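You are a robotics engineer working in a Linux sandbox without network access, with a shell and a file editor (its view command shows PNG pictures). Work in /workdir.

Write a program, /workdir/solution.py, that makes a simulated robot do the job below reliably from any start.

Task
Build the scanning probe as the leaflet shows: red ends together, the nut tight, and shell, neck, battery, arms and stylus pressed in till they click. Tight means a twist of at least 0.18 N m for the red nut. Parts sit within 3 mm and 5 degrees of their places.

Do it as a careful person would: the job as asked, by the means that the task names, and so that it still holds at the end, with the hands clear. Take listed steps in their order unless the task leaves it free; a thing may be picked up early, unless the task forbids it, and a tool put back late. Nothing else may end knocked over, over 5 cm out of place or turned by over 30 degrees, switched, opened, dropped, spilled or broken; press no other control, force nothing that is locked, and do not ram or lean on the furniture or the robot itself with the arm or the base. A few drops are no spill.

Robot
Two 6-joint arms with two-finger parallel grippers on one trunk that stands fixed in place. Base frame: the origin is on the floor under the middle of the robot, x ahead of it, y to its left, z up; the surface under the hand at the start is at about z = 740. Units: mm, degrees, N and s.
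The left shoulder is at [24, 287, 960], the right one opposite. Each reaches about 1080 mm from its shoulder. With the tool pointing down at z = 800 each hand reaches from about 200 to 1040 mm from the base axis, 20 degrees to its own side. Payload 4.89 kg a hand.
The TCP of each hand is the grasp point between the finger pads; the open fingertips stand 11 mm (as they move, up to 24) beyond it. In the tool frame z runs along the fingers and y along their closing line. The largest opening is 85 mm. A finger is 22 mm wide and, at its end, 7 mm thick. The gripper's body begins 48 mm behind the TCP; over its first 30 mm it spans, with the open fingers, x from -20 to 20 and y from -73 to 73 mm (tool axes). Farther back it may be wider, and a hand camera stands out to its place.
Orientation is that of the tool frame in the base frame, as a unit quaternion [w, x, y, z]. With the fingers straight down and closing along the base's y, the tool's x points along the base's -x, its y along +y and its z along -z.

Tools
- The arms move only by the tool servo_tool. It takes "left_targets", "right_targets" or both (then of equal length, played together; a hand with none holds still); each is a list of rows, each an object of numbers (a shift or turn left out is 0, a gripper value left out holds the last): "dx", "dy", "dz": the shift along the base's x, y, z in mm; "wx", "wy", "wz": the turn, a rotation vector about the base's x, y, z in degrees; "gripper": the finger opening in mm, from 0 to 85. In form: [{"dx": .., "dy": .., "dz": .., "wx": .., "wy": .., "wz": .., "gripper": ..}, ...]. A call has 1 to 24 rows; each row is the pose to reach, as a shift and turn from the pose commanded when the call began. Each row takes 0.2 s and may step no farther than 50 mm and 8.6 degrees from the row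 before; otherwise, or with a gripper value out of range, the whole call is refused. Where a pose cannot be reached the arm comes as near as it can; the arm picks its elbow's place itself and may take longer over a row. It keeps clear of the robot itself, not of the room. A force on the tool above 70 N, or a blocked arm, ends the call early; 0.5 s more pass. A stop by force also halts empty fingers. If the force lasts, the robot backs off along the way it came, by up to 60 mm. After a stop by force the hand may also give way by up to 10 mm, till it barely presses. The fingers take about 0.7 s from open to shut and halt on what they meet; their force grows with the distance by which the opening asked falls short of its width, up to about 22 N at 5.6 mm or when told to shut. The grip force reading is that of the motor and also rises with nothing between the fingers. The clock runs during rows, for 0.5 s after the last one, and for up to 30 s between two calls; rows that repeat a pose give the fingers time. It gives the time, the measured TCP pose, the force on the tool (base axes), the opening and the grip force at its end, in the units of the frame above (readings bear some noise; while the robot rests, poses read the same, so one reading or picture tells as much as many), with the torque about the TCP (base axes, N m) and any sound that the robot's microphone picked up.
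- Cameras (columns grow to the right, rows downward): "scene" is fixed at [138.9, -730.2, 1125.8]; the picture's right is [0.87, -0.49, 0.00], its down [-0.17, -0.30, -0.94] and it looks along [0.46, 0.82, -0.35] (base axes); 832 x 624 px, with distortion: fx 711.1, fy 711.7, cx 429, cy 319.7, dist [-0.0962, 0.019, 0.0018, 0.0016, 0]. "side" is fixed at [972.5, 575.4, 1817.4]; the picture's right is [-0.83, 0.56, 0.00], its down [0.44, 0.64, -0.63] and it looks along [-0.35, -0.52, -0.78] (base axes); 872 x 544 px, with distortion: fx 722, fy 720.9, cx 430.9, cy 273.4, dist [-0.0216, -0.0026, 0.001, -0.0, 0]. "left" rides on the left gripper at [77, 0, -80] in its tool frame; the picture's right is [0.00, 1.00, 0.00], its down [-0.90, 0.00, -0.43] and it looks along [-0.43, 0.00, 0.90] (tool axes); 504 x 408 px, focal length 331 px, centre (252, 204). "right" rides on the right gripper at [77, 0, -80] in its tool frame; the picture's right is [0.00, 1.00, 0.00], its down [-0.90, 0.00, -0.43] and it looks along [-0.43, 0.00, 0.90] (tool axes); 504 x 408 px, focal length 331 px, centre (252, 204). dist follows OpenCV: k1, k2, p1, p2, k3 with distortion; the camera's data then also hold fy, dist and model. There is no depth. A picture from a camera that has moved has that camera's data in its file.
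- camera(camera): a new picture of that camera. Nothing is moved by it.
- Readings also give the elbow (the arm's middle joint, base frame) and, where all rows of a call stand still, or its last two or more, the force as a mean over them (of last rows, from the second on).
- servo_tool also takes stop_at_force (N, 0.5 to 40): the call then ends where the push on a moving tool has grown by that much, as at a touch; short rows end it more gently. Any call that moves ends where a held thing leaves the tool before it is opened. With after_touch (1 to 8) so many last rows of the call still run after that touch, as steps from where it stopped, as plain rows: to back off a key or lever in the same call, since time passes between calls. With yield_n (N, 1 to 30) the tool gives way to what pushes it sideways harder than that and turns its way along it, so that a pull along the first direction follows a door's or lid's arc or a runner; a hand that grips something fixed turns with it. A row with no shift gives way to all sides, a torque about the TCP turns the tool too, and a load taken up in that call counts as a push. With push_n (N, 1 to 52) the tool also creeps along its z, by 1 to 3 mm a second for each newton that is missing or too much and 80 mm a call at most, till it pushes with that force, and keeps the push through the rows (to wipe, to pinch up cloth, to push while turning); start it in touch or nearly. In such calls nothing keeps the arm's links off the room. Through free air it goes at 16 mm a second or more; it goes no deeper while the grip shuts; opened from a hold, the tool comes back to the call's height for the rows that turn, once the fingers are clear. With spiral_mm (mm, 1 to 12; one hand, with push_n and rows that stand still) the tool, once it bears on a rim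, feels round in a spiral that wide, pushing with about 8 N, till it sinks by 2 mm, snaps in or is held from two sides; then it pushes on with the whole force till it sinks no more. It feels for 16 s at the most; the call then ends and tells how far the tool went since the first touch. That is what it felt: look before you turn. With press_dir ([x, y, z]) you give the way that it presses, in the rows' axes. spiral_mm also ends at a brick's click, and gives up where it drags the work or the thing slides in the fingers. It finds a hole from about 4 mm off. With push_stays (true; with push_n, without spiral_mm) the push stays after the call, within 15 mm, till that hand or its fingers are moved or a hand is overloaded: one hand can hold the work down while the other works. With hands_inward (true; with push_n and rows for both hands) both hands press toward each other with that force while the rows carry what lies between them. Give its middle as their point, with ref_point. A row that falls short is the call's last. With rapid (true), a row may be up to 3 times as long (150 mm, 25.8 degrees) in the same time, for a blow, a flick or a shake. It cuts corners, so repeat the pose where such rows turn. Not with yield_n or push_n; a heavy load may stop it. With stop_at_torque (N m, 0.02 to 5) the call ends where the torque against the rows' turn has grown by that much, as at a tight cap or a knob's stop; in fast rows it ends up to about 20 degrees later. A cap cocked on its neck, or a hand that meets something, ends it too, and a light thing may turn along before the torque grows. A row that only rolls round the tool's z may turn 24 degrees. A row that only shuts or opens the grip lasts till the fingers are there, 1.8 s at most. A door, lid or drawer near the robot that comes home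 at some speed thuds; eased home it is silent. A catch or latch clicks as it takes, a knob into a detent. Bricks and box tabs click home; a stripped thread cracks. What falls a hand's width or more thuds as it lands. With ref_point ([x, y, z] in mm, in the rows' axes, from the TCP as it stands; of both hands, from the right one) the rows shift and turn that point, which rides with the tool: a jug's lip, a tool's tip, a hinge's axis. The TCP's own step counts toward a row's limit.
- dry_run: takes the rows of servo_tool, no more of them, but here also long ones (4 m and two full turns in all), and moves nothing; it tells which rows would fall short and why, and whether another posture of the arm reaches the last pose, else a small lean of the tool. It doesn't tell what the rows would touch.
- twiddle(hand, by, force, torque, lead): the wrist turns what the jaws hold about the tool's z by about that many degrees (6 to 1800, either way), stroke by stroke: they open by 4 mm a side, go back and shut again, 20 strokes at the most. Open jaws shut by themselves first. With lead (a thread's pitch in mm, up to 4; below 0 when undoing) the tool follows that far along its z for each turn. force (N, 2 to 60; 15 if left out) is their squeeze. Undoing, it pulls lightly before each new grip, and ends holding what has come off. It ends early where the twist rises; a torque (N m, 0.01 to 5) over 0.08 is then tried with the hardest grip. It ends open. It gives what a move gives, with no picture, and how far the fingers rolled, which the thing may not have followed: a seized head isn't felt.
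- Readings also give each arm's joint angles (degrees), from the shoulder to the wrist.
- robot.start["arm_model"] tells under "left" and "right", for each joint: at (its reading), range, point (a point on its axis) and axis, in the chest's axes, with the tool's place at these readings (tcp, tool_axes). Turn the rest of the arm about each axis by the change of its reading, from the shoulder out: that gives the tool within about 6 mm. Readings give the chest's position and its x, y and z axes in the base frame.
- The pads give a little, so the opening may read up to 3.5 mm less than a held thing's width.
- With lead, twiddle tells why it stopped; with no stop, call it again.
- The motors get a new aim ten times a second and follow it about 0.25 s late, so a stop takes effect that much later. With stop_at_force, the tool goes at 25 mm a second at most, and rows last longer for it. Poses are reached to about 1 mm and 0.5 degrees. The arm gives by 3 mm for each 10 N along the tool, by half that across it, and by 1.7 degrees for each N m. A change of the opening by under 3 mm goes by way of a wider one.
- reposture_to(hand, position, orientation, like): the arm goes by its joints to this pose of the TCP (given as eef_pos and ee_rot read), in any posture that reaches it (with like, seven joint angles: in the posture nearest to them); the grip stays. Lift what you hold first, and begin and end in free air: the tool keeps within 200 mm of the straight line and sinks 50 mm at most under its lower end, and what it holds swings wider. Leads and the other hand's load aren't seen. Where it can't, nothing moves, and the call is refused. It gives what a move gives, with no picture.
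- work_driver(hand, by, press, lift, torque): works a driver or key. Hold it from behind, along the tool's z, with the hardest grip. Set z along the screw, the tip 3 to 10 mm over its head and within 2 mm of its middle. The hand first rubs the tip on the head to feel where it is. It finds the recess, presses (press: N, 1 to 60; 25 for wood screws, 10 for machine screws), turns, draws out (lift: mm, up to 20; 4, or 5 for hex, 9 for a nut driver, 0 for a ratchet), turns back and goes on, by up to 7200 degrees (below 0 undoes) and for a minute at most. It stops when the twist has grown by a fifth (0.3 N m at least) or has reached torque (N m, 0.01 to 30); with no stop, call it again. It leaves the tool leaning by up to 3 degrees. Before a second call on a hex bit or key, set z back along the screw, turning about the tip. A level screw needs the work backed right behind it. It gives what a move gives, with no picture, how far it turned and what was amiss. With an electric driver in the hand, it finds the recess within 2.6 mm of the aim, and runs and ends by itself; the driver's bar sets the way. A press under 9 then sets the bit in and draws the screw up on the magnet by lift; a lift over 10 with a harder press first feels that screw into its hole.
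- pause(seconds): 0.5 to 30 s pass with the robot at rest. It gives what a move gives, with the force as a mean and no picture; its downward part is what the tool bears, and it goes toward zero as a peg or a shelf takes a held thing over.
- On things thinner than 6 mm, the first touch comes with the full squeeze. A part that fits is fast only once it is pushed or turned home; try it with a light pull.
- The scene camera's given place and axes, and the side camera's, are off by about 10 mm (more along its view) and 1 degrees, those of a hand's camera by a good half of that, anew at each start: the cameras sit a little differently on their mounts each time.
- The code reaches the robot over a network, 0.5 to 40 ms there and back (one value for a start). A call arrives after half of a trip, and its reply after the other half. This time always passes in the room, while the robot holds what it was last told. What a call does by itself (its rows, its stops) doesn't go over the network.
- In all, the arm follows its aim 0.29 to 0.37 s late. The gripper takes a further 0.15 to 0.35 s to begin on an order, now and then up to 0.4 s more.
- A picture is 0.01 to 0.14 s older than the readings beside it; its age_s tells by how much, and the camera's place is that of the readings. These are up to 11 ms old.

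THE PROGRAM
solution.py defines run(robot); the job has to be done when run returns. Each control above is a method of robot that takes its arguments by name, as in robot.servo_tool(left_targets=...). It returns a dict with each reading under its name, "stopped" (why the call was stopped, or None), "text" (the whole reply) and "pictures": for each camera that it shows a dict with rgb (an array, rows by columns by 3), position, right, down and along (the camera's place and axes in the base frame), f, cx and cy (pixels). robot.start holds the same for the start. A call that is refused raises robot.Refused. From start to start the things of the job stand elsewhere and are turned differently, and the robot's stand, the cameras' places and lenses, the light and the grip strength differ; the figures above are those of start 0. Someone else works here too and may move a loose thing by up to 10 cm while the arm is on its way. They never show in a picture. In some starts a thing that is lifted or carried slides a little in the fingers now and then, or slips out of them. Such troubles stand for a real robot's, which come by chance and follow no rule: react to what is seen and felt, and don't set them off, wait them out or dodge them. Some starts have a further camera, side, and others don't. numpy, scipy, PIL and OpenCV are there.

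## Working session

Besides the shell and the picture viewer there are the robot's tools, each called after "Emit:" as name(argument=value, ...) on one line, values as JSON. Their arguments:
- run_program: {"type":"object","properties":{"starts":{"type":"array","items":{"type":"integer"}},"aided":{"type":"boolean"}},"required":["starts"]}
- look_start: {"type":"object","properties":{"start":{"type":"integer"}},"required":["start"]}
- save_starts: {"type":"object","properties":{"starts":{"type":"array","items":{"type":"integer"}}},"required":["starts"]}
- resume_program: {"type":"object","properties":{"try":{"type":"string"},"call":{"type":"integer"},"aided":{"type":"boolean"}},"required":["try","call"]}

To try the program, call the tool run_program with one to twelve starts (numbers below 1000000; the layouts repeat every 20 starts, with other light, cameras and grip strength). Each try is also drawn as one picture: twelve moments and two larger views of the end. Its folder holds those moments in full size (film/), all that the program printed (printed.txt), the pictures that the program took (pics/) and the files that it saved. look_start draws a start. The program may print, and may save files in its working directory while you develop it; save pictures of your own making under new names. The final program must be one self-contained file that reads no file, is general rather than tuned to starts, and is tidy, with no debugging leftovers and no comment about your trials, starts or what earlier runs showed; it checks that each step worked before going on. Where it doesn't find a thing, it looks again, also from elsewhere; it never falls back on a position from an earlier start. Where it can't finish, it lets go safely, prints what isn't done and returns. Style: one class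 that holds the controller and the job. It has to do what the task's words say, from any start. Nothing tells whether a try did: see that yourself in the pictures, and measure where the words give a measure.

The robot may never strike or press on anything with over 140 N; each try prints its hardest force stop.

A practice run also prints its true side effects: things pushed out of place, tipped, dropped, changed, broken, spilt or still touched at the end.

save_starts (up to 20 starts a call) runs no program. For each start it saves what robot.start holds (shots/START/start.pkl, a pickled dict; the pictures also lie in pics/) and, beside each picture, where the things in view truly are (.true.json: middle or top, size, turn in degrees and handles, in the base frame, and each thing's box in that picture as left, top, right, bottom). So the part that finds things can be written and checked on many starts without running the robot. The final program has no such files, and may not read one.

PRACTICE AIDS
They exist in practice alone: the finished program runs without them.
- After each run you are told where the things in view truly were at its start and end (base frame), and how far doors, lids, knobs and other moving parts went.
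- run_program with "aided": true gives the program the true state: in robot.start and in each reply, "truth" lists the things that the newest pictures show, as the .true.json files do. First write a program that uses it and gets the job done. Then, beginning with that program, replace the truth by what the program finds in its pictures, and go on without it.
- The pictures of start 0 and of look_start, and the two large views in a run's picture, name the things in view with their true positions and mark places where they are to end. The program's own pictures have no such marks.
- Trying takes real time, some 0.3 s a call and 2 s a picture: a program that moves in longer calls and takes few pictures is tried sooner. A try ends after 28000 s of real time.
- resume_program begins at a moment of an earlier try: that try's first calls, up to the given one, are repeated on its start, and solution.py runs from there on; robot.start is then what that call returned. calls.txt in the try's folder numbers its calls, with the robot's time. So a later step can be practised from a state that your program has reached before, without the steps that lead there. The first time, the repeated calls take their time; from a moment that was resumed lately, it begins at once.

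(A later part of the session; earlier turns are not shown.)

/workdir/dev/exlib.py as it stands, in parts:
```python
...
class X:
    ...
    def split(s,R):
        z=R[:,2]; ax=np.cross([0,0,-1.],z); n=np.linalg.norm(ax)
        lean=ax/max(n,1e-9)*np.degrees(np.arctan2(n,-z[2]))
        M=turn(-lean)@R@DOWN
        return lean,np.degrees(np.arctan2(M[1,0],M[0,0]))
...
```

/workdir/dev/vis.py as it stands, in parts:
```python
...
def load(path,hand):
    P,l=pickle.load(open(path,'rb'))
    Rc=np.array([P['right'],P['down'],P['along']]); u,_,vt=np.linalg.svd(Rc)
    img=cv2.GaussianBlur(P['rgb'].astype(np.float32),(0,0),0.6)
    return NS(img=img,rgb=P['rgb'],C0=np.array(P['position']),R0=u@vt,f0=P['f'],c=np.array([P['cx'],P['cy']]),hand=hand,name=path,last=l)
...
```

```bash
cd /workdir; cat dev/mont.py dev/mont2.py; ls runs/002_start0 runs/005_start0 runs/006_start0 runs/007_start0 | head -120; python3 dev/mont.py /tmp/m.png 4 0.9 1 runs/010_start104/s[0-3]_left.png runs/010_start104/s[0-3]_right.png
```

```text
import sys
from PIL import Image, ImageDraw
# mont.py out ncol scale rot files...
out,nc,sc,rot=sys.argv[1],int(sys.argv[2]),float(sys.argv[3]),int(sys.argv[4]); fs=sys.argv[5:]
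ims=[Image.open(f).convert('RGB').rotate(rot) for f in fs]
w,h=int(max(i.width for i in ims)*sc),int(max(i.height for i in ims)*sc)
im=Image.new('RGB',(w*nc,h*((len(ims)+nc-1)//nc))); d=ImageDraw.Draw(im)
for k,i in enumerate(ims):
    im.paste(i.resize((int(i.width*sc),int(i.height*sc)),Image.LANCZOS),((k%nc)*w,(k//nc)*h)); d.text(((k%nc)*w+3,(k//nc)*h+3),fs[k].split('/')[-1],fill='yellow')
im.save(out)
import sys, numpy as np
from PIL import Image, ImageDraw
# mont2.py out ncol scale crop gamma files...   (centre crop, rotated 180)
out,nc,sc,cr,gm=sys.argv[1],int(sys.argv[2]),float(sys.argv[3]),int(sys.argv[4]),float(sys.argv[5]); fs=sys.argv[6:]
ims=[Image.open(f).convert('RGB').rotate(180) for f in fs]
ims=[i.crop((252-cr,204-min(cr,204),252+cr,204+min(cr,204))) for i in ims]
ims=[Image.fromarray((255*(np.asarray(i)/255)**gm).astype('uint8')) for i in ims]
w,h=int(ims[0].width*sc),int(ims[0].height*sc)
im=Image.new('RGB',(w*nc,h*((len(ims)+nc-1)//nc))); d=ImageDraw.Draw(im)
for k,i in enumerate(ims):
    im.paste(i.resize((w,h),Image.LANCZOS),((k%nc)*w,(k//nc)*h)); d.text(((k%nc)*w+3,(k//nc)*h+3),fs[k].split('/')[-1],fill='yellow')
im.save(out)
runs/002_start0:
calls.txt
film.png
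leaf_00.pkl
leaf_00.png
leaf_01.pkl
leaf_01.png
leaf_02.pkl
leaf_02.png
leaf_03.pkl
leaf_03.png
leaf_10.pkl
leaf_10.png
leaf_11.pkl
leaf_11.png
leaf_12.pkl
leaf_12.png
leaf_13.pkl
leaf_13.png
leaf_20.pkl
leaf_20.png
leaf_21.pkl
leaf_21.png
leaf_22.pkl
leaf_22.png
leaf_23.pkl
leaf_23.png
leaf_all.pkl
leaf_all.png
printed.txt
solution.py

runs/005_start0:
b0.pkl
b0.png
b1.pkl
b1.png
board_above.pkl
board_above.png
board_in.pkl
board_in.png
calls.txt
cam_above.pkl
cam_above.png
cam_in.pkl
cam_in.png
film.png
laser_above.pkl
laser_above.png
laser_in.pkl
laser_in.png
mods.pkl
mods.png
printed.txt
shell_above.pkl
shell_above.png
shell_in.pkl
shell_in.png
shell_pressed.pkl
shell_pressed.png
solution.py

runs/006_start0:
b0.pkl
b0.png
b1.pkl
b1.png
board_above.pkl
board_above.png
board_in.pkl
board_in.png
calls.txt
cam_above.pkl
cam_above.png
cam_in.pkl
cam_in.png
film.png
laser_above.pkl
laser_above.png
laser_in.pkl
laser_in.png
mods.pkl
mods.png
printed.txt
shell_above.pkl
shell_above.png
shell_in.pkl
shell_in.png
shell_on.pkl
shell_on.png
shell_pressed.pkl
shell_pressed.png
solution.py

runs/007_start0:
battery_above.pkl
battery_above.png
battery_in.pkl
battery_in.png
calls.txt
film.png
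hub_above.pkl
hub_above.png
hub_in.pkl
hub_in.png
hub_on.pkl
hub_on.png
neck_above.pkl
neck_above.png
neck_in.pkl
neck_in.png
printed.txt
solution.py
```

View /tmp/m.png

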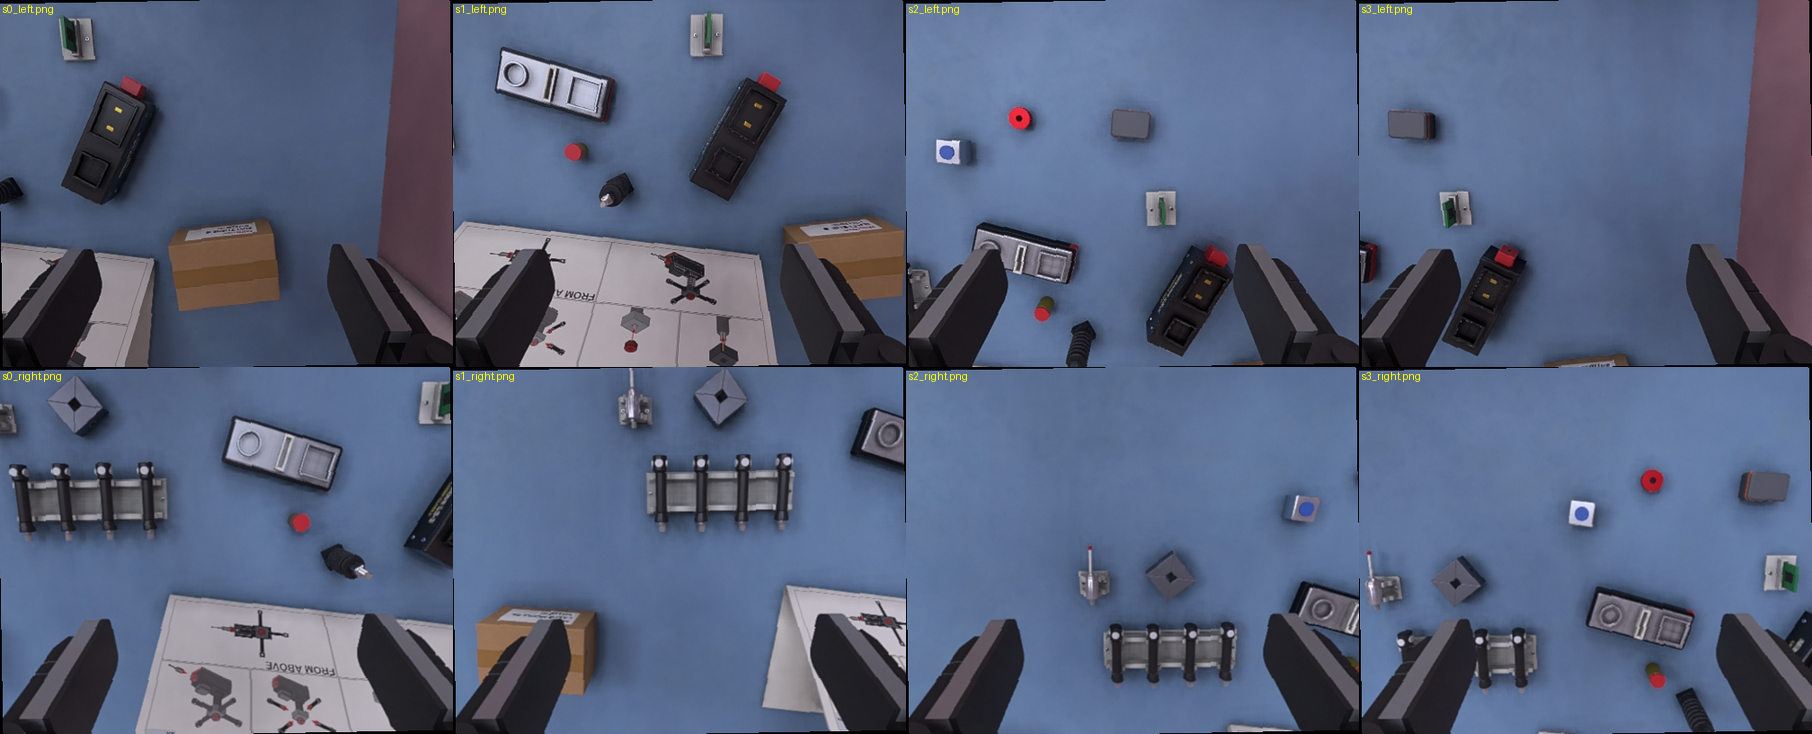

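```bash
cd /workdir; python3 dev/mont.py /tmp/m.png 3 1.0 180 runs/002_start0/leaf_0[0-2].png runs/002_start0/leaf_03.png runs/002_start0/leaf_1[0-3].png runs/002_start0/leaf_21.png
```

```text
(no output)
```

View /tmp/m.png

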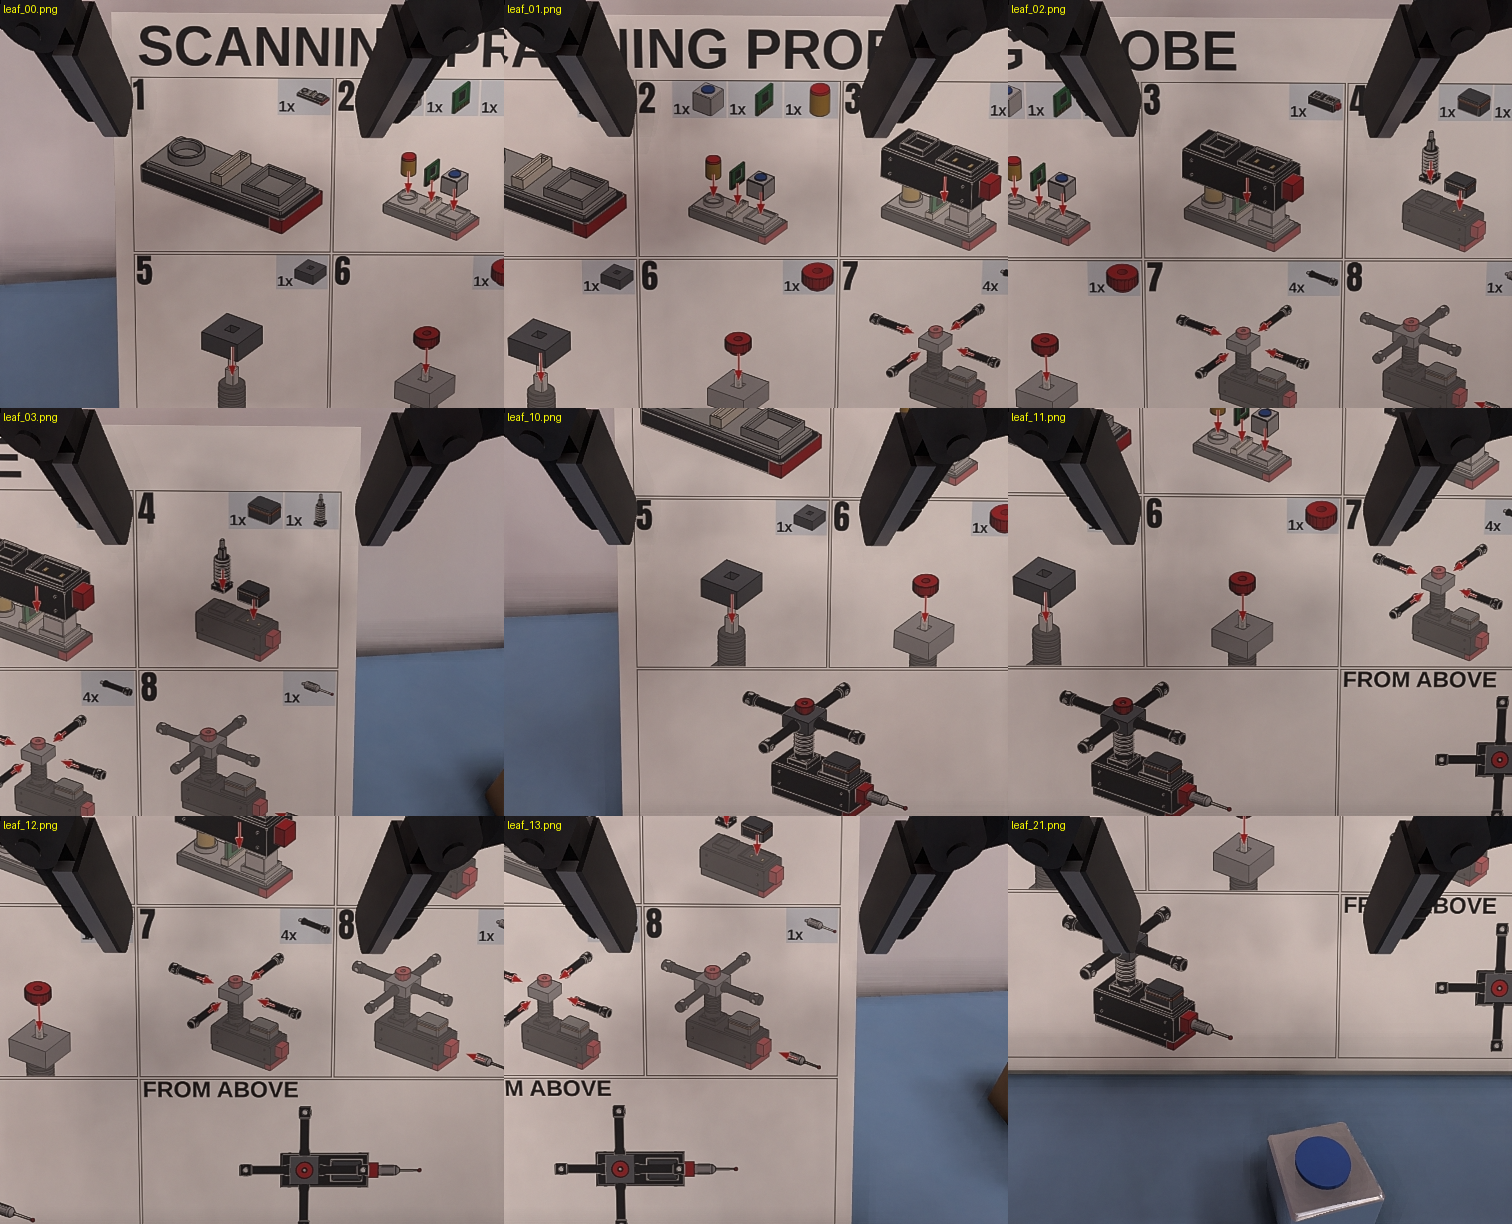

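```bash
cd /workdir; grep -n "" runs/009_start0/printed.txt | sed -n 1,125p | cut -c1-210
```

```text
1:at t 14.8 p [512.2, -147.2, 762.6] w [ 0.    0.12 74.89] F [0.2, 0.6, 0.2] None T [-0.01, 0.01, -0.01] open 71.9 0.0 
2:gripped t 17.8 p [512.6, -147.4, 762.9] w [-0.12  0.   74.89] F [-0.9, 0.3, -0.1] [-0.74, -0.83, 0.57] T [0.2, -0.12, 0.07] open 56.0 21.6 
3:lifted t 19.4 p [511.6, -146.4, 791.9] w [-0.37  0.   74.89] F [-0.2, 0.6, -4.1] [-0.35, -0.06, -3.29] T [0.02, -0.01, 0.01] open 56.0 21.9 
4:set t 24.4 p [420.2, -20.1, 762.6] w [ 0.38  0.   90.16] F [-0.2, -0.2, -3.6] None T [0.02, 0.05, -0.03] open 56.0 21.8 STOP
5:fit base [419.78 -19.96 739.96] [0. 0. 0.] -89.97
6:at t 48.7 p [403.1, 195.4, 774.6] w [  -0.      0.14 -120.  ] F [-1.0, 0.3, 0.0] None T [0.0, 0.03, 0.0] open 72.4 0.0 
7:gripped t 51.9 p [403.1, 195.5, 774.8] w [   0.14    0.28 -120.  ] F [0.5, -0.2, -0.1] [0.05, 0.06, 0.8] T [0.04, 0.02, 0.02] open 55.9 21.7 
8:lifted t 53.5 p [403.1, 194.4, 804.6] w [   0.14    0.28 -120.  ] F [0.9, 0.4, -1.0] [-0.26, 0.21, -0.47] T [0.03, -0.01, 0.04] open 55.9 21.7 
9:   NOTE 67.5 ['heard: snap']
10:shell in 0 gap 0.3 t 67.5 p [419.9, -19.7, 790.8] w [ -0.    -0.13 -90.32] F [-0.4, -1.3, -2.8] None T [0.14, 0.04, -0.05] open 55.9 22.1 STOP
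11: push gap 0.2 t 68.8 p [419.9, -19.7, 790.7] w [ -0.     0.13 -90.32] F [0.2, 0.2, -0.4] [0.28, -0.28, -0.47] T [0.05, 0.04, 0.0] open 55.9 21.4 
12: push gap 0.2 t 70.0 p [419.9, -19.7, 790.7] w [ -0.     0.13 -90.32] F [-0.5, 0.3, 2.1] [-0.22, 0.39, 2.38] T [0.06, 0.11, -0.01] open 55.9 21.6 
13: push gap 0.2 t 71.3 p [419.9, -19.7, 790.7] w [ -0.     0.13 -90.32] F [-1.0, 1.5, 4.7] [-1.04, 1.05, 5.22] T [0.06, 0.1, 0.01] open 55.9 21.7 
14: push gap 0.2 t 72.5 p [420.0, -19.7, 790.7] w [ -0.     0.13 -90.32] F [-1.0, 1.8, 10.4] [-1.52, 1.59, 9.91] T [0.08, 0.1, 0.01] open 55.9 20.9 
15:fit shell [419.07 -19.67 756.14] [ 0. -0. -0.] -90.41
16:at t 111.9 p [545.9, 108.8, 798.1] w [  0.12  -0.12 -30.02] F [0.5, -0.5, -0.7] None T [0.01, -0.03, 0.01] open 44.2 0.2 
17:gripped t 115.1 p [546.1, 108.8, 798.3] w [  0.23   0.23 -29.91] F [-0.6, 0.1, 0.0] [-0.15, 0.07, 0.26] T [0.01, 0.01, 0.02] open 27.8 21.4 
18:lifted t 117.0 p [546.9, 109.3, 827.9] w [ -0.23   0.35 -30.02] F [0.3, 0.0, -0.4] [-0.62, 0.08, -0.62] T [0.03, 0.01, -0.02] open 27.8 21.6 
19:neck in 0 gap 0.0 t 127.4 p [420.6, 14.0, 858.4] w [ -0.    -0.   -90.16] F [-0.3, -0.1, 0.5] None T [0.0, 0.0, 0.0] open 27.8 22.1 STOP
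20: push gap -0.1 t 128.6 p [420.6, 14.0, 858.3] w [ -0.    -0.   -90.16] F [-0.1, -0.7, 2.3] [-0.33, 0.11, 2.4] T [0.03, -0.03, 0.03] open 27.8 21.9 
21: push gap -0.3 t 129.9 p [420.8, 13.9, 858.1] w [ -0.    -0.   -90.16] F [-0.4, 0.1, 4.0] [-0.5, 0.12, 4.73] T [0.05, 0.06, 0.03] open 27.8 22.0 
22:   NOTE 131.2 ['heard: snap']
23: push gap -0.9 t 131.2 p [420.2, 13.3, 857.5] w [  0.13  -0.13 -90.16] F [-2.4, -0.1, 6.5] [-2.03, 0.05, 5.59] T [0.02, 0.02, -0.05] open 27.8 22.3 
24: push gap -0.9 t 132.4 p [420.2, 13.3, 857.5] w [  0.13  -0.13 -90.16] F [-1.6, 1.4, 10.7] [-1.82, 1.83, 9.85] T [0.05, 0.07, -0.03] open 27.8 21.5 
25:fit shell [419.15 -19.65 756.03] [ 0. -0. -0.] -90.38
26:fit neck [419.47  12.49 799.52] [0. 0. 0.] -89.97
27:neck in shell [-32.14   0.11  43.49]
28:at t 173.3 p [434.6, -341.9, 766.0] w [ 0.    0.5  81.24] F [-0.1, -0.2, -0.3] None T [0.01, -0.04, 0.01] open 62.6 0.1 
29:gripped t 176.5 p [434.7, -341.9, 766.2] w [-0.12  0.5  81.24] F [0.3, -0.8, 0.2] [-0.2, -0.12, -0.08] T [0.04, 0.04, 0.02] open 46.3 21.9 
30:lifted t 178.3 p [434.6, -340.9, 797.1] w [ 0.    0.   80.67] F [0.2, -0.1, -1.6] [-0.4, 0.18, -1.09] T [-0.02, 0.0, -0.03] open 46.3 22.0 
31:hub in 0 gap -1.0 t 190.6 p [420.4, 12.6, 889.3] w [-0.13 -0.13 89.35] F [0.2, -0.6, 1.4] None T [0.0, 0.02, -0.02] open 46.3 21.6 STOP
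32: push gap -1.0 t 191.8 p [420.4, 12.6, 889.3] w [-0.13 -0.13 89.35] F [0.0, -0.4, 2.8] [-0.47, -0.55, 2.64] T [-0.02, 0.08, 0.01] open 46.3 22.2 
33: push gap -1.0 t 193.1 p [420.4, 12.6, 889.3] w [-0.13 -0.13 89.35] F [-0.8, 0.1, 5.1] [-0.48, -0.35, 4.99] T [-0.06, 0.08, 0.05] open 46.3 21.7 
34: push gap -1.0 t 194.4 p [420.4, 12.7, 889.3] w [-0.25 -0.13 89.35] F [-1.2, -0.8, 6.6] [-1.15, -0.77, 7.67] T [-0.07, 0.11, 0.0] open 46.3 22.6 
35: push gap -1.1 t 195.6 p [420.4, 12.8, 889.2] w [-0.13  0.   89.35] F [-2.0, -0.8, 10.4] [-0.96, -1.28, 9.7] T [-0.14, 0.12, 0.0] open 46.3 22.3 
36:at t 213.5 p [631.8, -67.1, 769.3] w [-0.11 -0.34 -0.23] F [-0.3, 0.1, 0.2] None T [0.0, -0.02, 0.01] open 42.5 0.1 
37:gripped t 216.4 p [631.8, -67.2, 769.4] w [-0.11 -0.34 -0.23] F [0.2, -0.5, 0.2] [0.14, -0.19, 0.31] T [0.04, -0.04, 0.01] open 26.6 21.8 
38:lifted t 218.1 p [632.1, -65.5, 798.5] w [0.23 0.11 0.34] F [-0.8, 0.0, 0.5] [-0.31, -0.13, -0.3] T [-0.01, 0.0, 0.04] open 26.6 21.9 
39:nut down, seat [419.47  12.49 914.96] t 232.2 p [420.3, 12.9, 926.7] w [  -0.33   -0.33 -164.94] F [0.8, 0.7, -0.7] None T [0.01, -0.04, -0.01] open 26.6 21.7 STOP
40:turn a t 234.7 p [419.3, 13.0, 921.9] w [ 0.    0.   25.07] F [-2.3, -0.2, 4.9] None T [-0.02, 0.05, 0.0] open 26.6 21.8 
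41:turn b t 236.8 p [420.1, 14.2, 921.5] w [   0.4    -0.13 -104.95] F [2.6, 4.9, 4.1] None T [0.12, -0.06, 0.05] open 26.6 21.6 
42:turn a t 251.1 p [419.7, 13.8, 921.0] w [-0.12 -0.35 25.07] F [1.5, 4.3, 3.0] None T [0.12, -0.04, 0.01] open 27.0 21.5 
43:turn b t 253.2 p [419.4, 12.2, 920.6] w [   0.13   -0.13 -104.95] F [1.4, -1.3, 2.3] None T [0.02, -0.03, 0.04] open 27.0 21.8 
44:turn a t 267.7 p [419.9, 13.7, 920.3] w [-0.23 -0.58 25.07] F [1.2, 2.5, 4.3] None T [0.05, 0.04, 0.04] open 26.6 21.7 
45:turn b t 269.8 p [419.4, 12.4, 919.6] w [  -0.26   -0.   -105.11] F [1.6, -1.7, 3.4] None T [0.0, -0.01, 0.02] open 26.6 21.6 
46:turn a t 284.1 p [419.9, 13.5, 919.1] w [-0.12 -0.46 25.18] F [2.3, 1.8, 4.4] None T [0.09, 0.04, 0.04] open 27.1 21.8 
47:turn b t 286.2 p [419.2, 12.4, 918.7] w [   0.13   -0.   -104.86] F [1.7, -1.4, 3.0] None T [-0.02, -0.05, 0.01] open 27.1 22.5 
48:turn a t 300.7 p [420.2, 13.2, 918.8] w [-0.23 -0.12 24.96] F [1.2, 2.2, 4.1] None T [0.13, -0.01, 0.01] open 26.8 21.8 
49:turn b t 302.8 p [420.1, 13.0, 918.3] w [  -0.26   -0.   -104.95] F [-0.4, 0.6, 3.7] None T [0.03, 0.06, 0.03] open 26.8 22.0 
50:turn a t 317.3 p [419.9, 13.5, 918.4] w [ 0.12  0.   25.18] F [2.9, 4.5, 3.5] None T [0.08, -0.07, 0.05] open 26.8 21.6 
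51:turn b t 319.4 p [418.8, 12.2, 917.5] w [  -0.     -0.   -104.95] F [-1.1, -1.0, 2.9] None T [0.02, -0.02, 0.04] open 26.8 21.9 
52:turn a t 333.9 p [419.6, 13.3, 917.3] w [ 0.    0.35 24.96] F [-1.4, 0.4, 3.3] None T [-0.01, 0.05, 0.01] open 26.5 21.1 
53:turn b t 336.0 p [419.8, 13.5, 916.7] w [   0.4     0.4  -105.11] F [0.3, 2.4, 3.8] None T [0.03, 0.01, 0.01] open 26.5 21.3 
54:   NOTE 350.4 ['stopped in row 9 (right hand): the torque grew by the amount asked; the commanded pose is now the measured one']
55:turn a t 350.4 p [419.5, 13.1, 915.4] w [ 0.    0.12 40.24] F [-0.6, -1.2, 1.3] None T [0.05, -0.03, -0.03] open 26.0 21.9 STOP
56:   NOTE 351.6 ['heard: pop']
57:pushed t 351.6 p [420.0, 13.4, 912.9] w [ 0.   0.  40.5] F [-2.8, -2.7, 12.0] [-2.05, -1.93, 10.65] T [-0.01, 0.04, 0.0] open 26.0 22.0 
58:tighten t 353.1 p [420.0, 13.4, 912.7] w [ 0.12 -0.23 37.45] F [-1.8, -0.6, 14.4] [-2.94, -2.43, 14.33] T [-0.02, 0.02, 0.01] open 26.0 21.9 
59:tighten t 354.6 p [420.1, 13.6, 912.5] w [-0.12 -0.12 34.44] F [-2.3, 0.1, 13.6] [-2.99, -1.03, 13.96] T [-0.02, 0.01, 0.06] open 26.0 22.2 
60:tighten t 356.0 p [420.1, 13.6, 912.6] w [ 0.35  0.   31.43] F [-2.7, -0.6, 15.9] [-2.06, -1.47, 15.77] T [-0.05, 0.01, 0.05] open 26.0 21.4 
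61:tighten t 357.5 p [420.0, 13.7, 912.6] w [ 0.12  0.   28.49] F [-0.8, -0.1, 12.6] [-2.07, -0.66, 14.95] T [0.03, -0.06, 0.03] open 26.0 21.7 
62:tighten t 359.0 p [420.2, 13.8, 912.3] w [ 0.   -0.23 25.54] F [-4.3, -3.5, 16.3] [-2.09, -1.35, 15.03] T [-0.08, 0.05, 0.08] open 26.0 21.9 
63:tighten t 360.4 p [420.0, 13.8, 912.2] w [-0.12 -0.23 22.37] F [-2.0, -0.5, 13.9] [-2.19, -0.41, 14.28] T [-0.01, 0.04, 0.06] open 26.0 21.7 
64:tighten t 361.9 p [420.1, 13.7, 911.6] w [ 0.12 -0.12 19.58] F [-1.8, -0.3, 15.5] [-1.87, -0.43, 15.06] T [0.02, 0.02, 0.1] open 26.4 21.8 
65:tighten t 363.4 p [420.0, 13.8, 911.3] w [ 0.   -0.23 16.68] F [-1.4, -1.2, 13.2] [-1.79, -0.35, 14.33] T [-0.05, 0.09, 0.13] open 26.4 21.2 
66:tighten t 364.8 p [420.2, 14.0, 909.3] w [ 0.   -0.11 13.44] F [-0.8, 0.5, 12.3] [-1.32, 0.1, 12.65] T [0.01, 0.0, 0.11] open 26.4 21.8 
67:tighten t 366.3 p [420.3, 13.9, 908.9] w [ 0.   -0.23 10.91] F [-1.8, -0.3, 13.6] [-1.35, 0.33, 14.07] T [-0.12, 0.12, 0.31] open 26.4 21.8 
68:fit shell [419.43 -20.   756.11] [ 0. -0. -0.] -91.32
69:fit hub [420.36  12.46 864.22] [-0.  0. -0.] -91.7
70:fit nut [420.36  11.74 885.81] [-0.  0.  0.] -0.66
71:holds nut t 388.2 p [420.4, 11.8, 915.5] w [ -0.24  -0.24 -59.9 ] F [1.1, 0.7, 0.5] [0.45, 0.18, 0.15] T [-0.03, -0.01, 0.0] open 26.7 21.7 
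72:gripped t 397.7 p [641.2, -305.8, 777.2] w [  0.12 -30.13   0.12] F [0.3, -0.1, 0.7] [0.07, 0.09, 0.08] T [0.03, 0.0, 0.01] open 14.0 21.7 
73:   NOTE 412.8 ['heard: snap']
74:arm0 in 0 gap 0.2 t 412.8 p [418.8, -54.9, 888.3] w [ 23.19 -23.83  86.35] F [-0.8, 1.1, -0.2] None T [-0.06, 0.01, 0.04] open 14.0 21.6 STOP
75: push gap 0.2 t 414.1 p [418.7, -54.9, 888.5] w [ 23.18 -23.69  86.45] F [-0.5, 0.3, -2.4] [-0.45, 0.3, -2.79] T [-0.07, 0.04, -0.02] open 14.0 21.5 
76: push gap -0.6 t 415.4 p [418.9, -54.1, 888.5] w [ 23.04 -23.68  86.38] F [0.2, -4.0, -3.2] [-0.58, -3.69, -3.67] T [-0.11, -0.01, 0.03] open 14.0 22.4 
77: push gap -0.8 t 416.6 p [419.1, -53.9, 888.5] w [ 23.04 -23.68  86.38] F [-0.9, -7.1, -1.3] [-1.08, -7.65, -0.88] T [-0.11, 0.02, 0.08] open 14.0 21.3 
78: push gap -1.1 t 417.9 p [418.9, -53.6, 888.7] w [ 22.91 -23.68  86.39] F [0.1, -9.2, -0.2] [-0.03, -9.27, -0.82] T [-0.17, -0.02, 0.01] open 14.0 21.5 
79: push gap -1.9 t 419.1 p [419.0, -52.8, 889.1] w [ 22.79 -23.56  86.42] F [-1.2, -11.2, 0.2] [-0.86, -11.62, -0.63] T [-0.22, 0.01, 0.05] open 14.0 22.0 
80:left t 419.1 p [421.0, 13.9, 915.5] w [ -0.12   0.   -59.75] F [1.3, 7.0, 0.5] [0.67, 7.01, 1.09] T [0.05, 0.08, 0.04] open 26.7 22.2 
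81:pull depth 13.2 t 420.6 p [419.2, -53.0, 888.9] w [ 22.91 -23.68  86.39] F [-1.3, -9.3, -1.6] [-1.52, -9.25, -1.54] T [-0.19, -0.02, 0.06] open 14.0 21.4 
82:pull depth 13.0 t 421.9 p [419.1, -53.2, 888.7] w [ 23.04 -23.68  86.38] F [-0.1, -6.0, -2.2] [-0.57, -6.09, -1.2] T [-0.12, -0.02, 0.07] open 14.0 21.6 
83:pull depth 12.5 t 423.1 p [418.6, -53.7, 888.4] w [ 23.04 -23.94  86.27] F [1.0, -3.2, -2.5] [0.6, -3.65, -2.14] T [-0.08, 0.01, 0.0] open 14.0 21.6 
84:pull depth 12.1 t 424.4 p [418.6, -54.1, 888.5] w [ 22.91 -23.68  86.39] F [-0.5, -3.3, -4.2] [0.0, -2.52, -3.75] T [-0.15, -0.01, 0.01] open 14.0 21.6 
85:pull depth 11.3 t 425.6 p [419.0, -54.9, 888.6] w [ 23.19 -23.83  86.35] F [-2.1, 1.9, -3.4] [-0.87, 1.71, -3.61] T [-0.11, 0.0, 0.03] open 14.0 21.9 
86:pull depth 10.8 t 426.9 p [418.8, -55.4, 888.3] w [ 23.31 -23.83  86.34] F [0.1, 5.1, -3.5] [-0.3, 5.29, -3.61] T [-0.04, 0.05, 0.0] open 14.0 21.4 
87:rotate t 445.6 p [419.8, 12.8, 915.1] w [-0.34  0.11  0.46] F [-0.1, 0.4, 0.7] None T [0.03, 0.0, 0.18] open 26.7 22.0 
88:rotate t 447.2 p [420.6, 12.8, 915.0] w [  0.     0.   -29.43] F [1.9, 3.2, 0.2] None T [0.02, -0.1, 0.21] open 26.1 21.6 
89:rotate t 448.9 p [420.1, 13.4, 915.8] w [  0.12  -0.12 -59.9 ] F [2.0, 1.9, 1.2] None T [0.1, -0.06, 0.03] open 26.1 21.5 
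90:fit hub [421.52   8.15 864.12] [-0. -0.  0.] -100.31
91:gripped t 464.9 p [642.1, -255.4, 776.8] w [  0.23 -29.66   0.  ] F [-0.8, 0.1, 0.8] [0.01, 0.06, -0.16] T [-0.02, 0.03, 0.01] open 14.2 21.9 
92:   NOTE 474.0 ['stopped in row 1 (left hand): the held thing left the tool; the commanded pose is now the measured one']
93:arm1 in 0 gap -3.9 t 480.0 p [411.2, -53.4, 889.1] w [ 20.86 -24.75  77.9 ] F [-0.5, -2.3, -0.4] None T [-0.06, 0.01, 0.05] open 13.4 22.0 
94: push gap -5.1 t 481.3 p [411.6, -52.3, 889.2] w [ 20.72 -24.74  77.75] F [-0.8, -0.1, -0.4] [-0.7, -1.15, -0.46] T [0.0, -0.02, 0.02] open 13.4 21.7 
95: push gap -6.5 t 482.5 p [411.8, -50.9, 889.1] w [ 20.72 -24.74  77.75] F [-0.6, -3.9, -0.7] [-0.37, -3.43, -0.56] T [0.02, 0.02, -0.04] open 13.4 21.6 
96: push gap -7.4 t 483.8 p [411.7, -49.9, 889.0] w [ 20.72 -24.74  77.75] F [-0.5, -5.7, -0.1] [-0.43, -5.2, -0.24] T [0.0, -0.01, -0.01] open 13.4 22.2 
97: push gap -7.9 t 485.1 p [411.8, -49.4, 889.0] w [ 20.72 -24.74  77.75] F [0.7, -7.1, 0.0] [-0.91, -6.2, -0.22] T [0.02, 0.02, 0.0] open 13.4 21.7 
98: push gap -8.4 t 486.3 p [411.9, -49.0, 889.1] w [ 20.73 -24.62  77.76] F [-0.5, -6.8, -1.7] [-0.68, -6.91, -0.3] T [0.03, -0.02, 0.02] open 13.4 20.8 
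99: push gap -9.2 t 487.6 p [412.6, -48.3, 889.1] w [ 20.73 -24.62  77.76] F [-1.7, -8.9, -1.2] [-1.71, -8.92, -0.67] T [0.01, 0.0, -0.02] open 13.4 21.6 
100: push gap -9.7 t 488.9 p [412.9, -47.8, 889.1] w [ 20.73 -24.62  77.76] F [-1.7, -10.2, -0.6] [-2.27, -9.59, -0.75] T [0.02, -0.03, 0.0] open 13.4 21.9 
101: push gap -10.9 t 490.1 p [412.8, -46.6, 889.0] w [ 20.71 -24.6   77.69] F [-1.9, -13.1, -1.2] [-2.22, -12.52, -0.59] T [-0.03, 0.02, 0.0] open 13.4 21.8 
102:left t 490.1 p [420.3, 15.7, 914.3] w [  0.6    0.24 -59.75] F [2.2, 11.3, 0.3] [1.96, 11.71, 0.28] T [0.26, -0.02, 0.06] open 0.0 17.6 
103:pull depth 21.9 t 491.6 p [412.7, -47.1, 889.0] w [ 20.72 -24.61  77.6 ] F [-1.8, -10.9, -1.8] [-1.97, -10.37, -0.62] T [0.02, -0.05, 0.01] open 13.4 22.1 
104:pull depth 21.1 t 492.8 p [412.5, -47.8, 889.0] w [ 20.72 -24.61  77.6 ] F [-1.0, -8.7, -0.2] [-0.96, -8.29, -0.55] T [0.01, -0.02, 0.01] open 13.4 21.7 
105:pull depth 20.5 t 494.1 p [412.5, -48.4, 888.8] w [ 20.72 -24.61  77.6 ] F [-1.2, -6.4, 0.5] [-0.29, -7.13, -0.7] T [-0.01, -0.02, -0.04] open 13.4 21.8 
106:pull depth 19.9 t 495.3 p [412.3, -49.0, 888.9] w [ 20.72 -24.74  77.75] F [-0.6, -5.4, -0.7] [-1.32, -5.78, -0.42] T [0.0, 0.03, 0.0] open 13.4 21.8 
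107:pull depth 19.1 t 496.6 p [412.2, -49.8, 888.9] w [ 20.72 -24.74  77.75] F [-0.9, -4.2, 0.4] [-0.92, -3.95, -0.36] T [0.0, -0.02, -0.01] open 13.4 21.9 
108:pull depth 18.5 t 497.9 p [411.9, -50.4, 888.8] w [ 20.72 -24.74  77.75] F [0.0, -2.5, -1.4] [-0.74, -2.71, -0.29] T [-0.01, 0.02, 0.03] open 13.4 22.0 
109:   NOTE 500.2 ['heard: thud']
110:rotate t 517.2 p [420.0, 12.0, 915.0] w [-0.11  0.23 -0.34] F [-0.9, -0.2, 0.1] None T [-0.01, 0.02, 0.0] open 0.0 18.1 
111:rotate t 518.9 p [420.4, 12.9, 914.8] w [ -0.12   0.12 -30.27] F [0.2, 0.3, 0.0] None T [0.01, 0.02, 0.01] open 0.0 17.6 
112:rotate t 520.6 p [419.8, 12.1, 914.9] w [ -0.12   0.24 -60.26] F [-0.5, -0.2, 0.1] None T [0.03, 0.0, 0.01] open 0.0 17.5 
113:fit hub [421.25   8.51 864.11] [0. 0. 0.] -97.53
114:gripped t 536.6 p [641.3, -205.4, 777.0] w [ -0.23 -29.8    0.  ] F [0.7, 0.0, 0.4] [0.09, 0.07, -0.1] T [0.02, -0.02, 0.01] open 13.9 22.1 
115:arm2 in 0 gap -3.6 t 551.5 p [412.4, -54.4, 888.1] w [ 21.22 -24.76  80.34] F [0.7, 0.0, -2.1] None T [0.01, 0.01, 0.0] open 13.9 22.2 
116: push gap -4.6 t 552.8 p [413.0, -53.4, 888.1] w [ 21.22 -24.76  80.34] F [-0.1, 0.7, -0.9] [-0.03, 0.07, -0.35] T [-0.03, 0.0, -0.02] open 13.9 22.1 
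117: push gap -6.0 t 554.0 p [412.3, -51.9, 889.1] w [ 21.22 -24.76  80.34] F [-0.1, 0.4, -1.1] [0.24, -0.18, -0.32] T [-0.01, 0.01, 0.01] open 13.9 21.6 
118: push gap -6.9 t 555.3 p [412.9, -51.1, 889.1] w [ 21.22 -24.76  80.34] F [0.1, 0.5, 0.2] [0.03, 0.01, -0.35] T [0.0, 0.01, -0.06] open 13.9 21.7 
119: push gap -8.9 t 556.5 p [413.0, -49.1, 888.9] w [ 21.22 -24.76  80.34] F [-0.8, 0.2, -0.4] [-0.08, 0.27, -0.13] T [0.01, -0.02, -0.02] open 13.9 21.6 
120: push gap -10.1 t 557.8 p [413.5, -48.0, 888.9] w [ 21.22 -24.76  80.34] F [-0.3, 0.0, -0.4] [0.29, 0.0, -0.27] T [-0.02, -0.01, -0.01] open 13.9 21.5 
121: push gap -11.0 t 559.1 p [413.2, -47.0, 888.9] w [ 21.22 -24.76  80.34] F [0.8, 0.6, -1.2] [-0.04, 0.09, -0.41] T [0.01, 0.03, 0.03] open 13.9 22.3 
122: push gap -12.2 t 560.3 p [413.8, -45.9, 888.8] w [ 21.22 -24.76  80.34] F [0.1, -0.1, -0.7] [0.18, 0.34, -0.26] T [0.02, -0.01, 0.0] open 13.9 21.4 
123: push gap -12.9 t 561.6 p [414.3, -45.2, 888.7] w [ 21.22 -24.76  80.34] F [-0.6, 0.0, 0.2] [-0.06, -0.13, -0.2] T [0.0, -0.03, -0.01] open 13.9 21.8 
124: push gap -14.1 t 562.9 p [413.8, -44.0, 888.6] w [ 21.22 -24.76  80.34] F [-0.2, -0.3, 0.3] [0.25, -1.06, -0.34] T [0.0, -0.01, 0.04] open 13.9 21.9 
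125: push gap -14.8 t 564.1 p [414.2, -43.3, 888.9] w [ 21.22 -24.76  80.34] F [-0.5, -0.6, -0.6] [-0.51, -0.75, -0.33] T [-0.02, -0.01, 0.02] open 13.9 22.1 
```

```bash
cd /workdir/dev; cat > /tmp/cs.py <<'E'
import numpy as np, cv2, pickle, glob
np.set_printoptions(precision=2,suppress=True,linewidth=200)
def table(rgb):
    L=np.log(rgb[::4,::4].reshape(-1,3)+4.); ch=np.c_[L[:,0]-L[:,1],L[:,2]-L[:,1]]
    m=(ch[:,1]-ch[:,0]>0.25)&(L.mean(1)>3.5)
    return np.median(L[m],0),m.mean(),np.percentile(ch[m],[5,95],axis=0).T.ravel(),np.exp(np.percentile(L[m].mean(1),[2,98])-np.median(L[m].mean(1)))
for s in range(101,113):
    for h in ('left','right'):
        o=[]
        for k in (1,2):
            P,l=pickle.load(open(f'/workdir/runs/010_start{s}/s{k}_{h}.pkl','rb'))
            t,f,r,lr=table(P['rgb']); o.append(f'{np.exp(t).round()} {f:.2f} {r} {lr}')
        print(s,h[0],*o)
E
python3 /tmp/cs.py
```

```text
101 l [ 88. 102. 126.] 0.56 [-0.17 -0.12  0.18  0.23] [0.56 1.19] [ 92. 106. 131.] 0.80 [-0.17 -0.12  0.17  0.23] [0.61 1.13]
101 r [102. 122. 154.] 0.72 [-0.2  -0.15  0.21  0.25] [0.64 1.15] [104. 124. 156.] 0.87 [-0.2  -0.16  0.21  0.25] [0.72 1.13]
102 l [ 84.  93. 108.] 0.03 [-0.13 -0.09  0.13  0.17] [0.52 1.13] [ 79.  88. 102.] 0.07 [-0.13 -0.09  0.13  0.17] [0.54 1.11]
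102 r [105. 116. 138.] 0.55 [-0.13 -0.09  0.16  0.19] [0.72 1.09] [109. 121. 144.] 0.71 [-0.13 -0.09  0.16  0.19] [0.77 1.09]
103 l [110. 125. 152.] 0.72 [-0.14 -0.1   0.16  0.22] [0.62 1.18] [110. 124. 151.] 0.60 [-0.14 -0.1   0.17  0.22] [0.7  1.21]
103 r [118. 131. 157.] 0.63 [-0.12 -0.08  0.16  0.2 ] [0.75 1.1 ] [116. 128. 154.] 0.51 [-0.12 -0.08  0.16  0.2 ] [0.83 1.13]
104 l [ 90. 107. 142.] 0.59 [-0.2  -0.15  0.24  0.29] [0.58 1.16] [102. 122. 160.] 0.82 [-0.2  -0.15  0.24  0.29] [0.6  1.13]
104 r [ 93. 114. 151.] 0.74 [-0.22 -0.18  0.25  0.29] [0.63 1.11] [ 97. 118. 155.] 0.84 [-0.22 -0.18  0.25  0.29] [0.65 1.08]
105 l [ 89.  99. 120.] 0.58 [-0.13 -0.08  0.17  0.21] [0.66 1.16] [ 99. 110. 133.] 0.81 [-0.13 -0.08  0.17  0.21] [0.66 1.16]
105 r [ 78.  89. 108.] 0.61 [-0.16 -0.11  0.18  0.22] [0.65 1.13] [ 83.  95. 117.] 0.79 [-0.16 -0.11  0.19  0.22] [0.75 1.11]
106 l [ 90. 117. 156.] 0.72 [-0.28 -0.23  0.25  0.31] [0.48 1.27] [ 85. 111. 148.] 0.60 [-0.28 -0.23  0.26  0.31] [0.47 1.27]
106 r [63. 76. 98.] 0.75 [-0.22 -0.17  0.23  0.28] [0.71 1.1 ] [63. 77. 99.] 0.59 [-0.23 -0.18  0.23  0.28] [0.75 1.12]
107 l [115. 128. 152.] 0.50 [-0.13 -0.09  0.15  0.19] [0.7  1.14] [121. 136. 161.] 0.64 [-0.13 -0.09  0.15  0.19] [0.71 1.14]
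107 r [118. 137. 164.] 0.72 [-0.16 -0.12  0.16  0.2 ] [0.65 1.18] [118. 136. 163.] 0.80 [-0.16 -0.12  0.16  0.2 ] [0.65 1.19]
108 l [ 82.  95. 113.] 0.62 [-0.17 -0.13  0.14  0.18] [0.62 1.12] [ 78.  92. 109.] 0.79 [-0.17 -0.13  0.14  0.18] [0.68 1.14]
108 r [ 99. 117. 139.] 0.72 [-0.19 -0.15  0.15  0.19] [0.68 1.18] [107. 127. 151.] 0.82 [-0.19 -0.15  0.15  0.19] [0.72 1.15]
109 l [108. 118. 141.] 0.34 [-0.11 -0.07  0.16  0.19] [0.77 1.19] [124. 136. 163.] 0.47 [-0.11 -0.07  0.16  0.19] [0.73 1.14]
109 r [ 87. 104. 129.] 0.63 [-0.2  -0.15  0.19  0.23] [0.65 1.13] [ 97. 116. 144.] 0.79 [-0.2  -0.16  0.19  0.23] [0.7 1.1]
110 l [ 72.  82. 103.] 0.56 [-0.15 -0.09  0.21  0.25] [0.63 1.18] [ 85.  96. 122.] 0.80 [-0.14 -0.09  0.2   0.24] [0.68 1.16]
110 r [ 84.  97. 119.] 0.73 [-0.17 -0.12  0.18  0.22] [0.66 1.13] [ 94. 109. 134.] 0.85 [-0.17 -0.13  0.19  0.22] [0.74 1.11]
111 l [106. 122. 143.] 0.58 [-0.17 -0.12  0.14  0.19] [0.55 1.13] [114. 133. 156.] 0.80 [-0.16 -0.12  0.14  0.19] [0.65 1.12]
111 r [110. 129. 153.] 0.72 [-0.18 -0.14  0.16  0.19] [0.71 1.12] [122. 143. 170.] 0.83 [-0.18 -0.14  0.16  0.19] [0.79 1.11]
112 l [ 94. 111. 132.] 0.61 [-0.19 -0.14  0.15  0.19] [0.57 1.19] [106. 126. 150.] 0.79 [-0.18 -0.14  0.15  0.19] [0.62 1.19]
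112 r [ 82.  95. 111.] 0.66 [-0.17 -0.12  0.14  0.17] [0.74 1.1 ] [ 86. 100. 117.] 0.71 [-0.17 -0.12  0.14  0.18] [0.83 1.12]
```

```bash
cd /workdir/dev; cat > /tmp/cs.py <<'E'
import numpy as np, cv2, pickle, glob, sys
def ramp(x,a,b): return np.clip((x-a)/(b-a),0,1)
def maps(rgb):
    L=np.log(cv2.GaussianBlur(rgb.astype(np.float32),(0,0),0.7)+6)
    F=L@np.float32([[1/3,1/3,1/3],[-1,0,1],[-.5,1,-.5]]).T
    S=F[::3,::3].reshape(-1,3); S=S[(S[:,1]>0.14)&(S[:,0]>3.8)]
    t=np.median(S,0); S=S[np.abs(S[:,1]-t[1])<0.05]; t=np.median(S,0)
    lum,blue,green=np.moveaxis(F-t,-1,0); blue=blue/t[1]; green=green/t[1]**0.5
    return lum,blue,green,t
rows=[]
for f in ['102/s2_left','106/s1_left','109/s3_right','103/s0_right']:
    s,n=f.split('/'); P,l=pickle.load(open(f'/workdir/runs/010_start{s}/{n}.pkl','rb'))
    lum,blue,green,t=maps(P['rgb']); print(t)
    cm=lambda x,a: cv2.applyColorMap((ramp(x,-a,a)*255).astype(np.uint8),cv2.COLORMAP_JET)
    rows.append(np.hstack([P['rgb'][...,::-1],cm(lum,1.2),cm(blue,1.5),cm(green,0.4)]))
cv2.imwrite('/tmp/m.png',cv2.resize(np.vstack(rows),None,fx=.9,fy=.9,interpolation=cv2.INTER_AREA))
E
python3 /tmp/cs.py
```

```text
[ 4.5308766   0.22464037 -0.02311218]
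[ 4.794893    0.53422403 -0.01453853]
[ 4.783052    0.3846488  -0.02281046]
[ 4.933937    0.27377462 -0.04234517]
```

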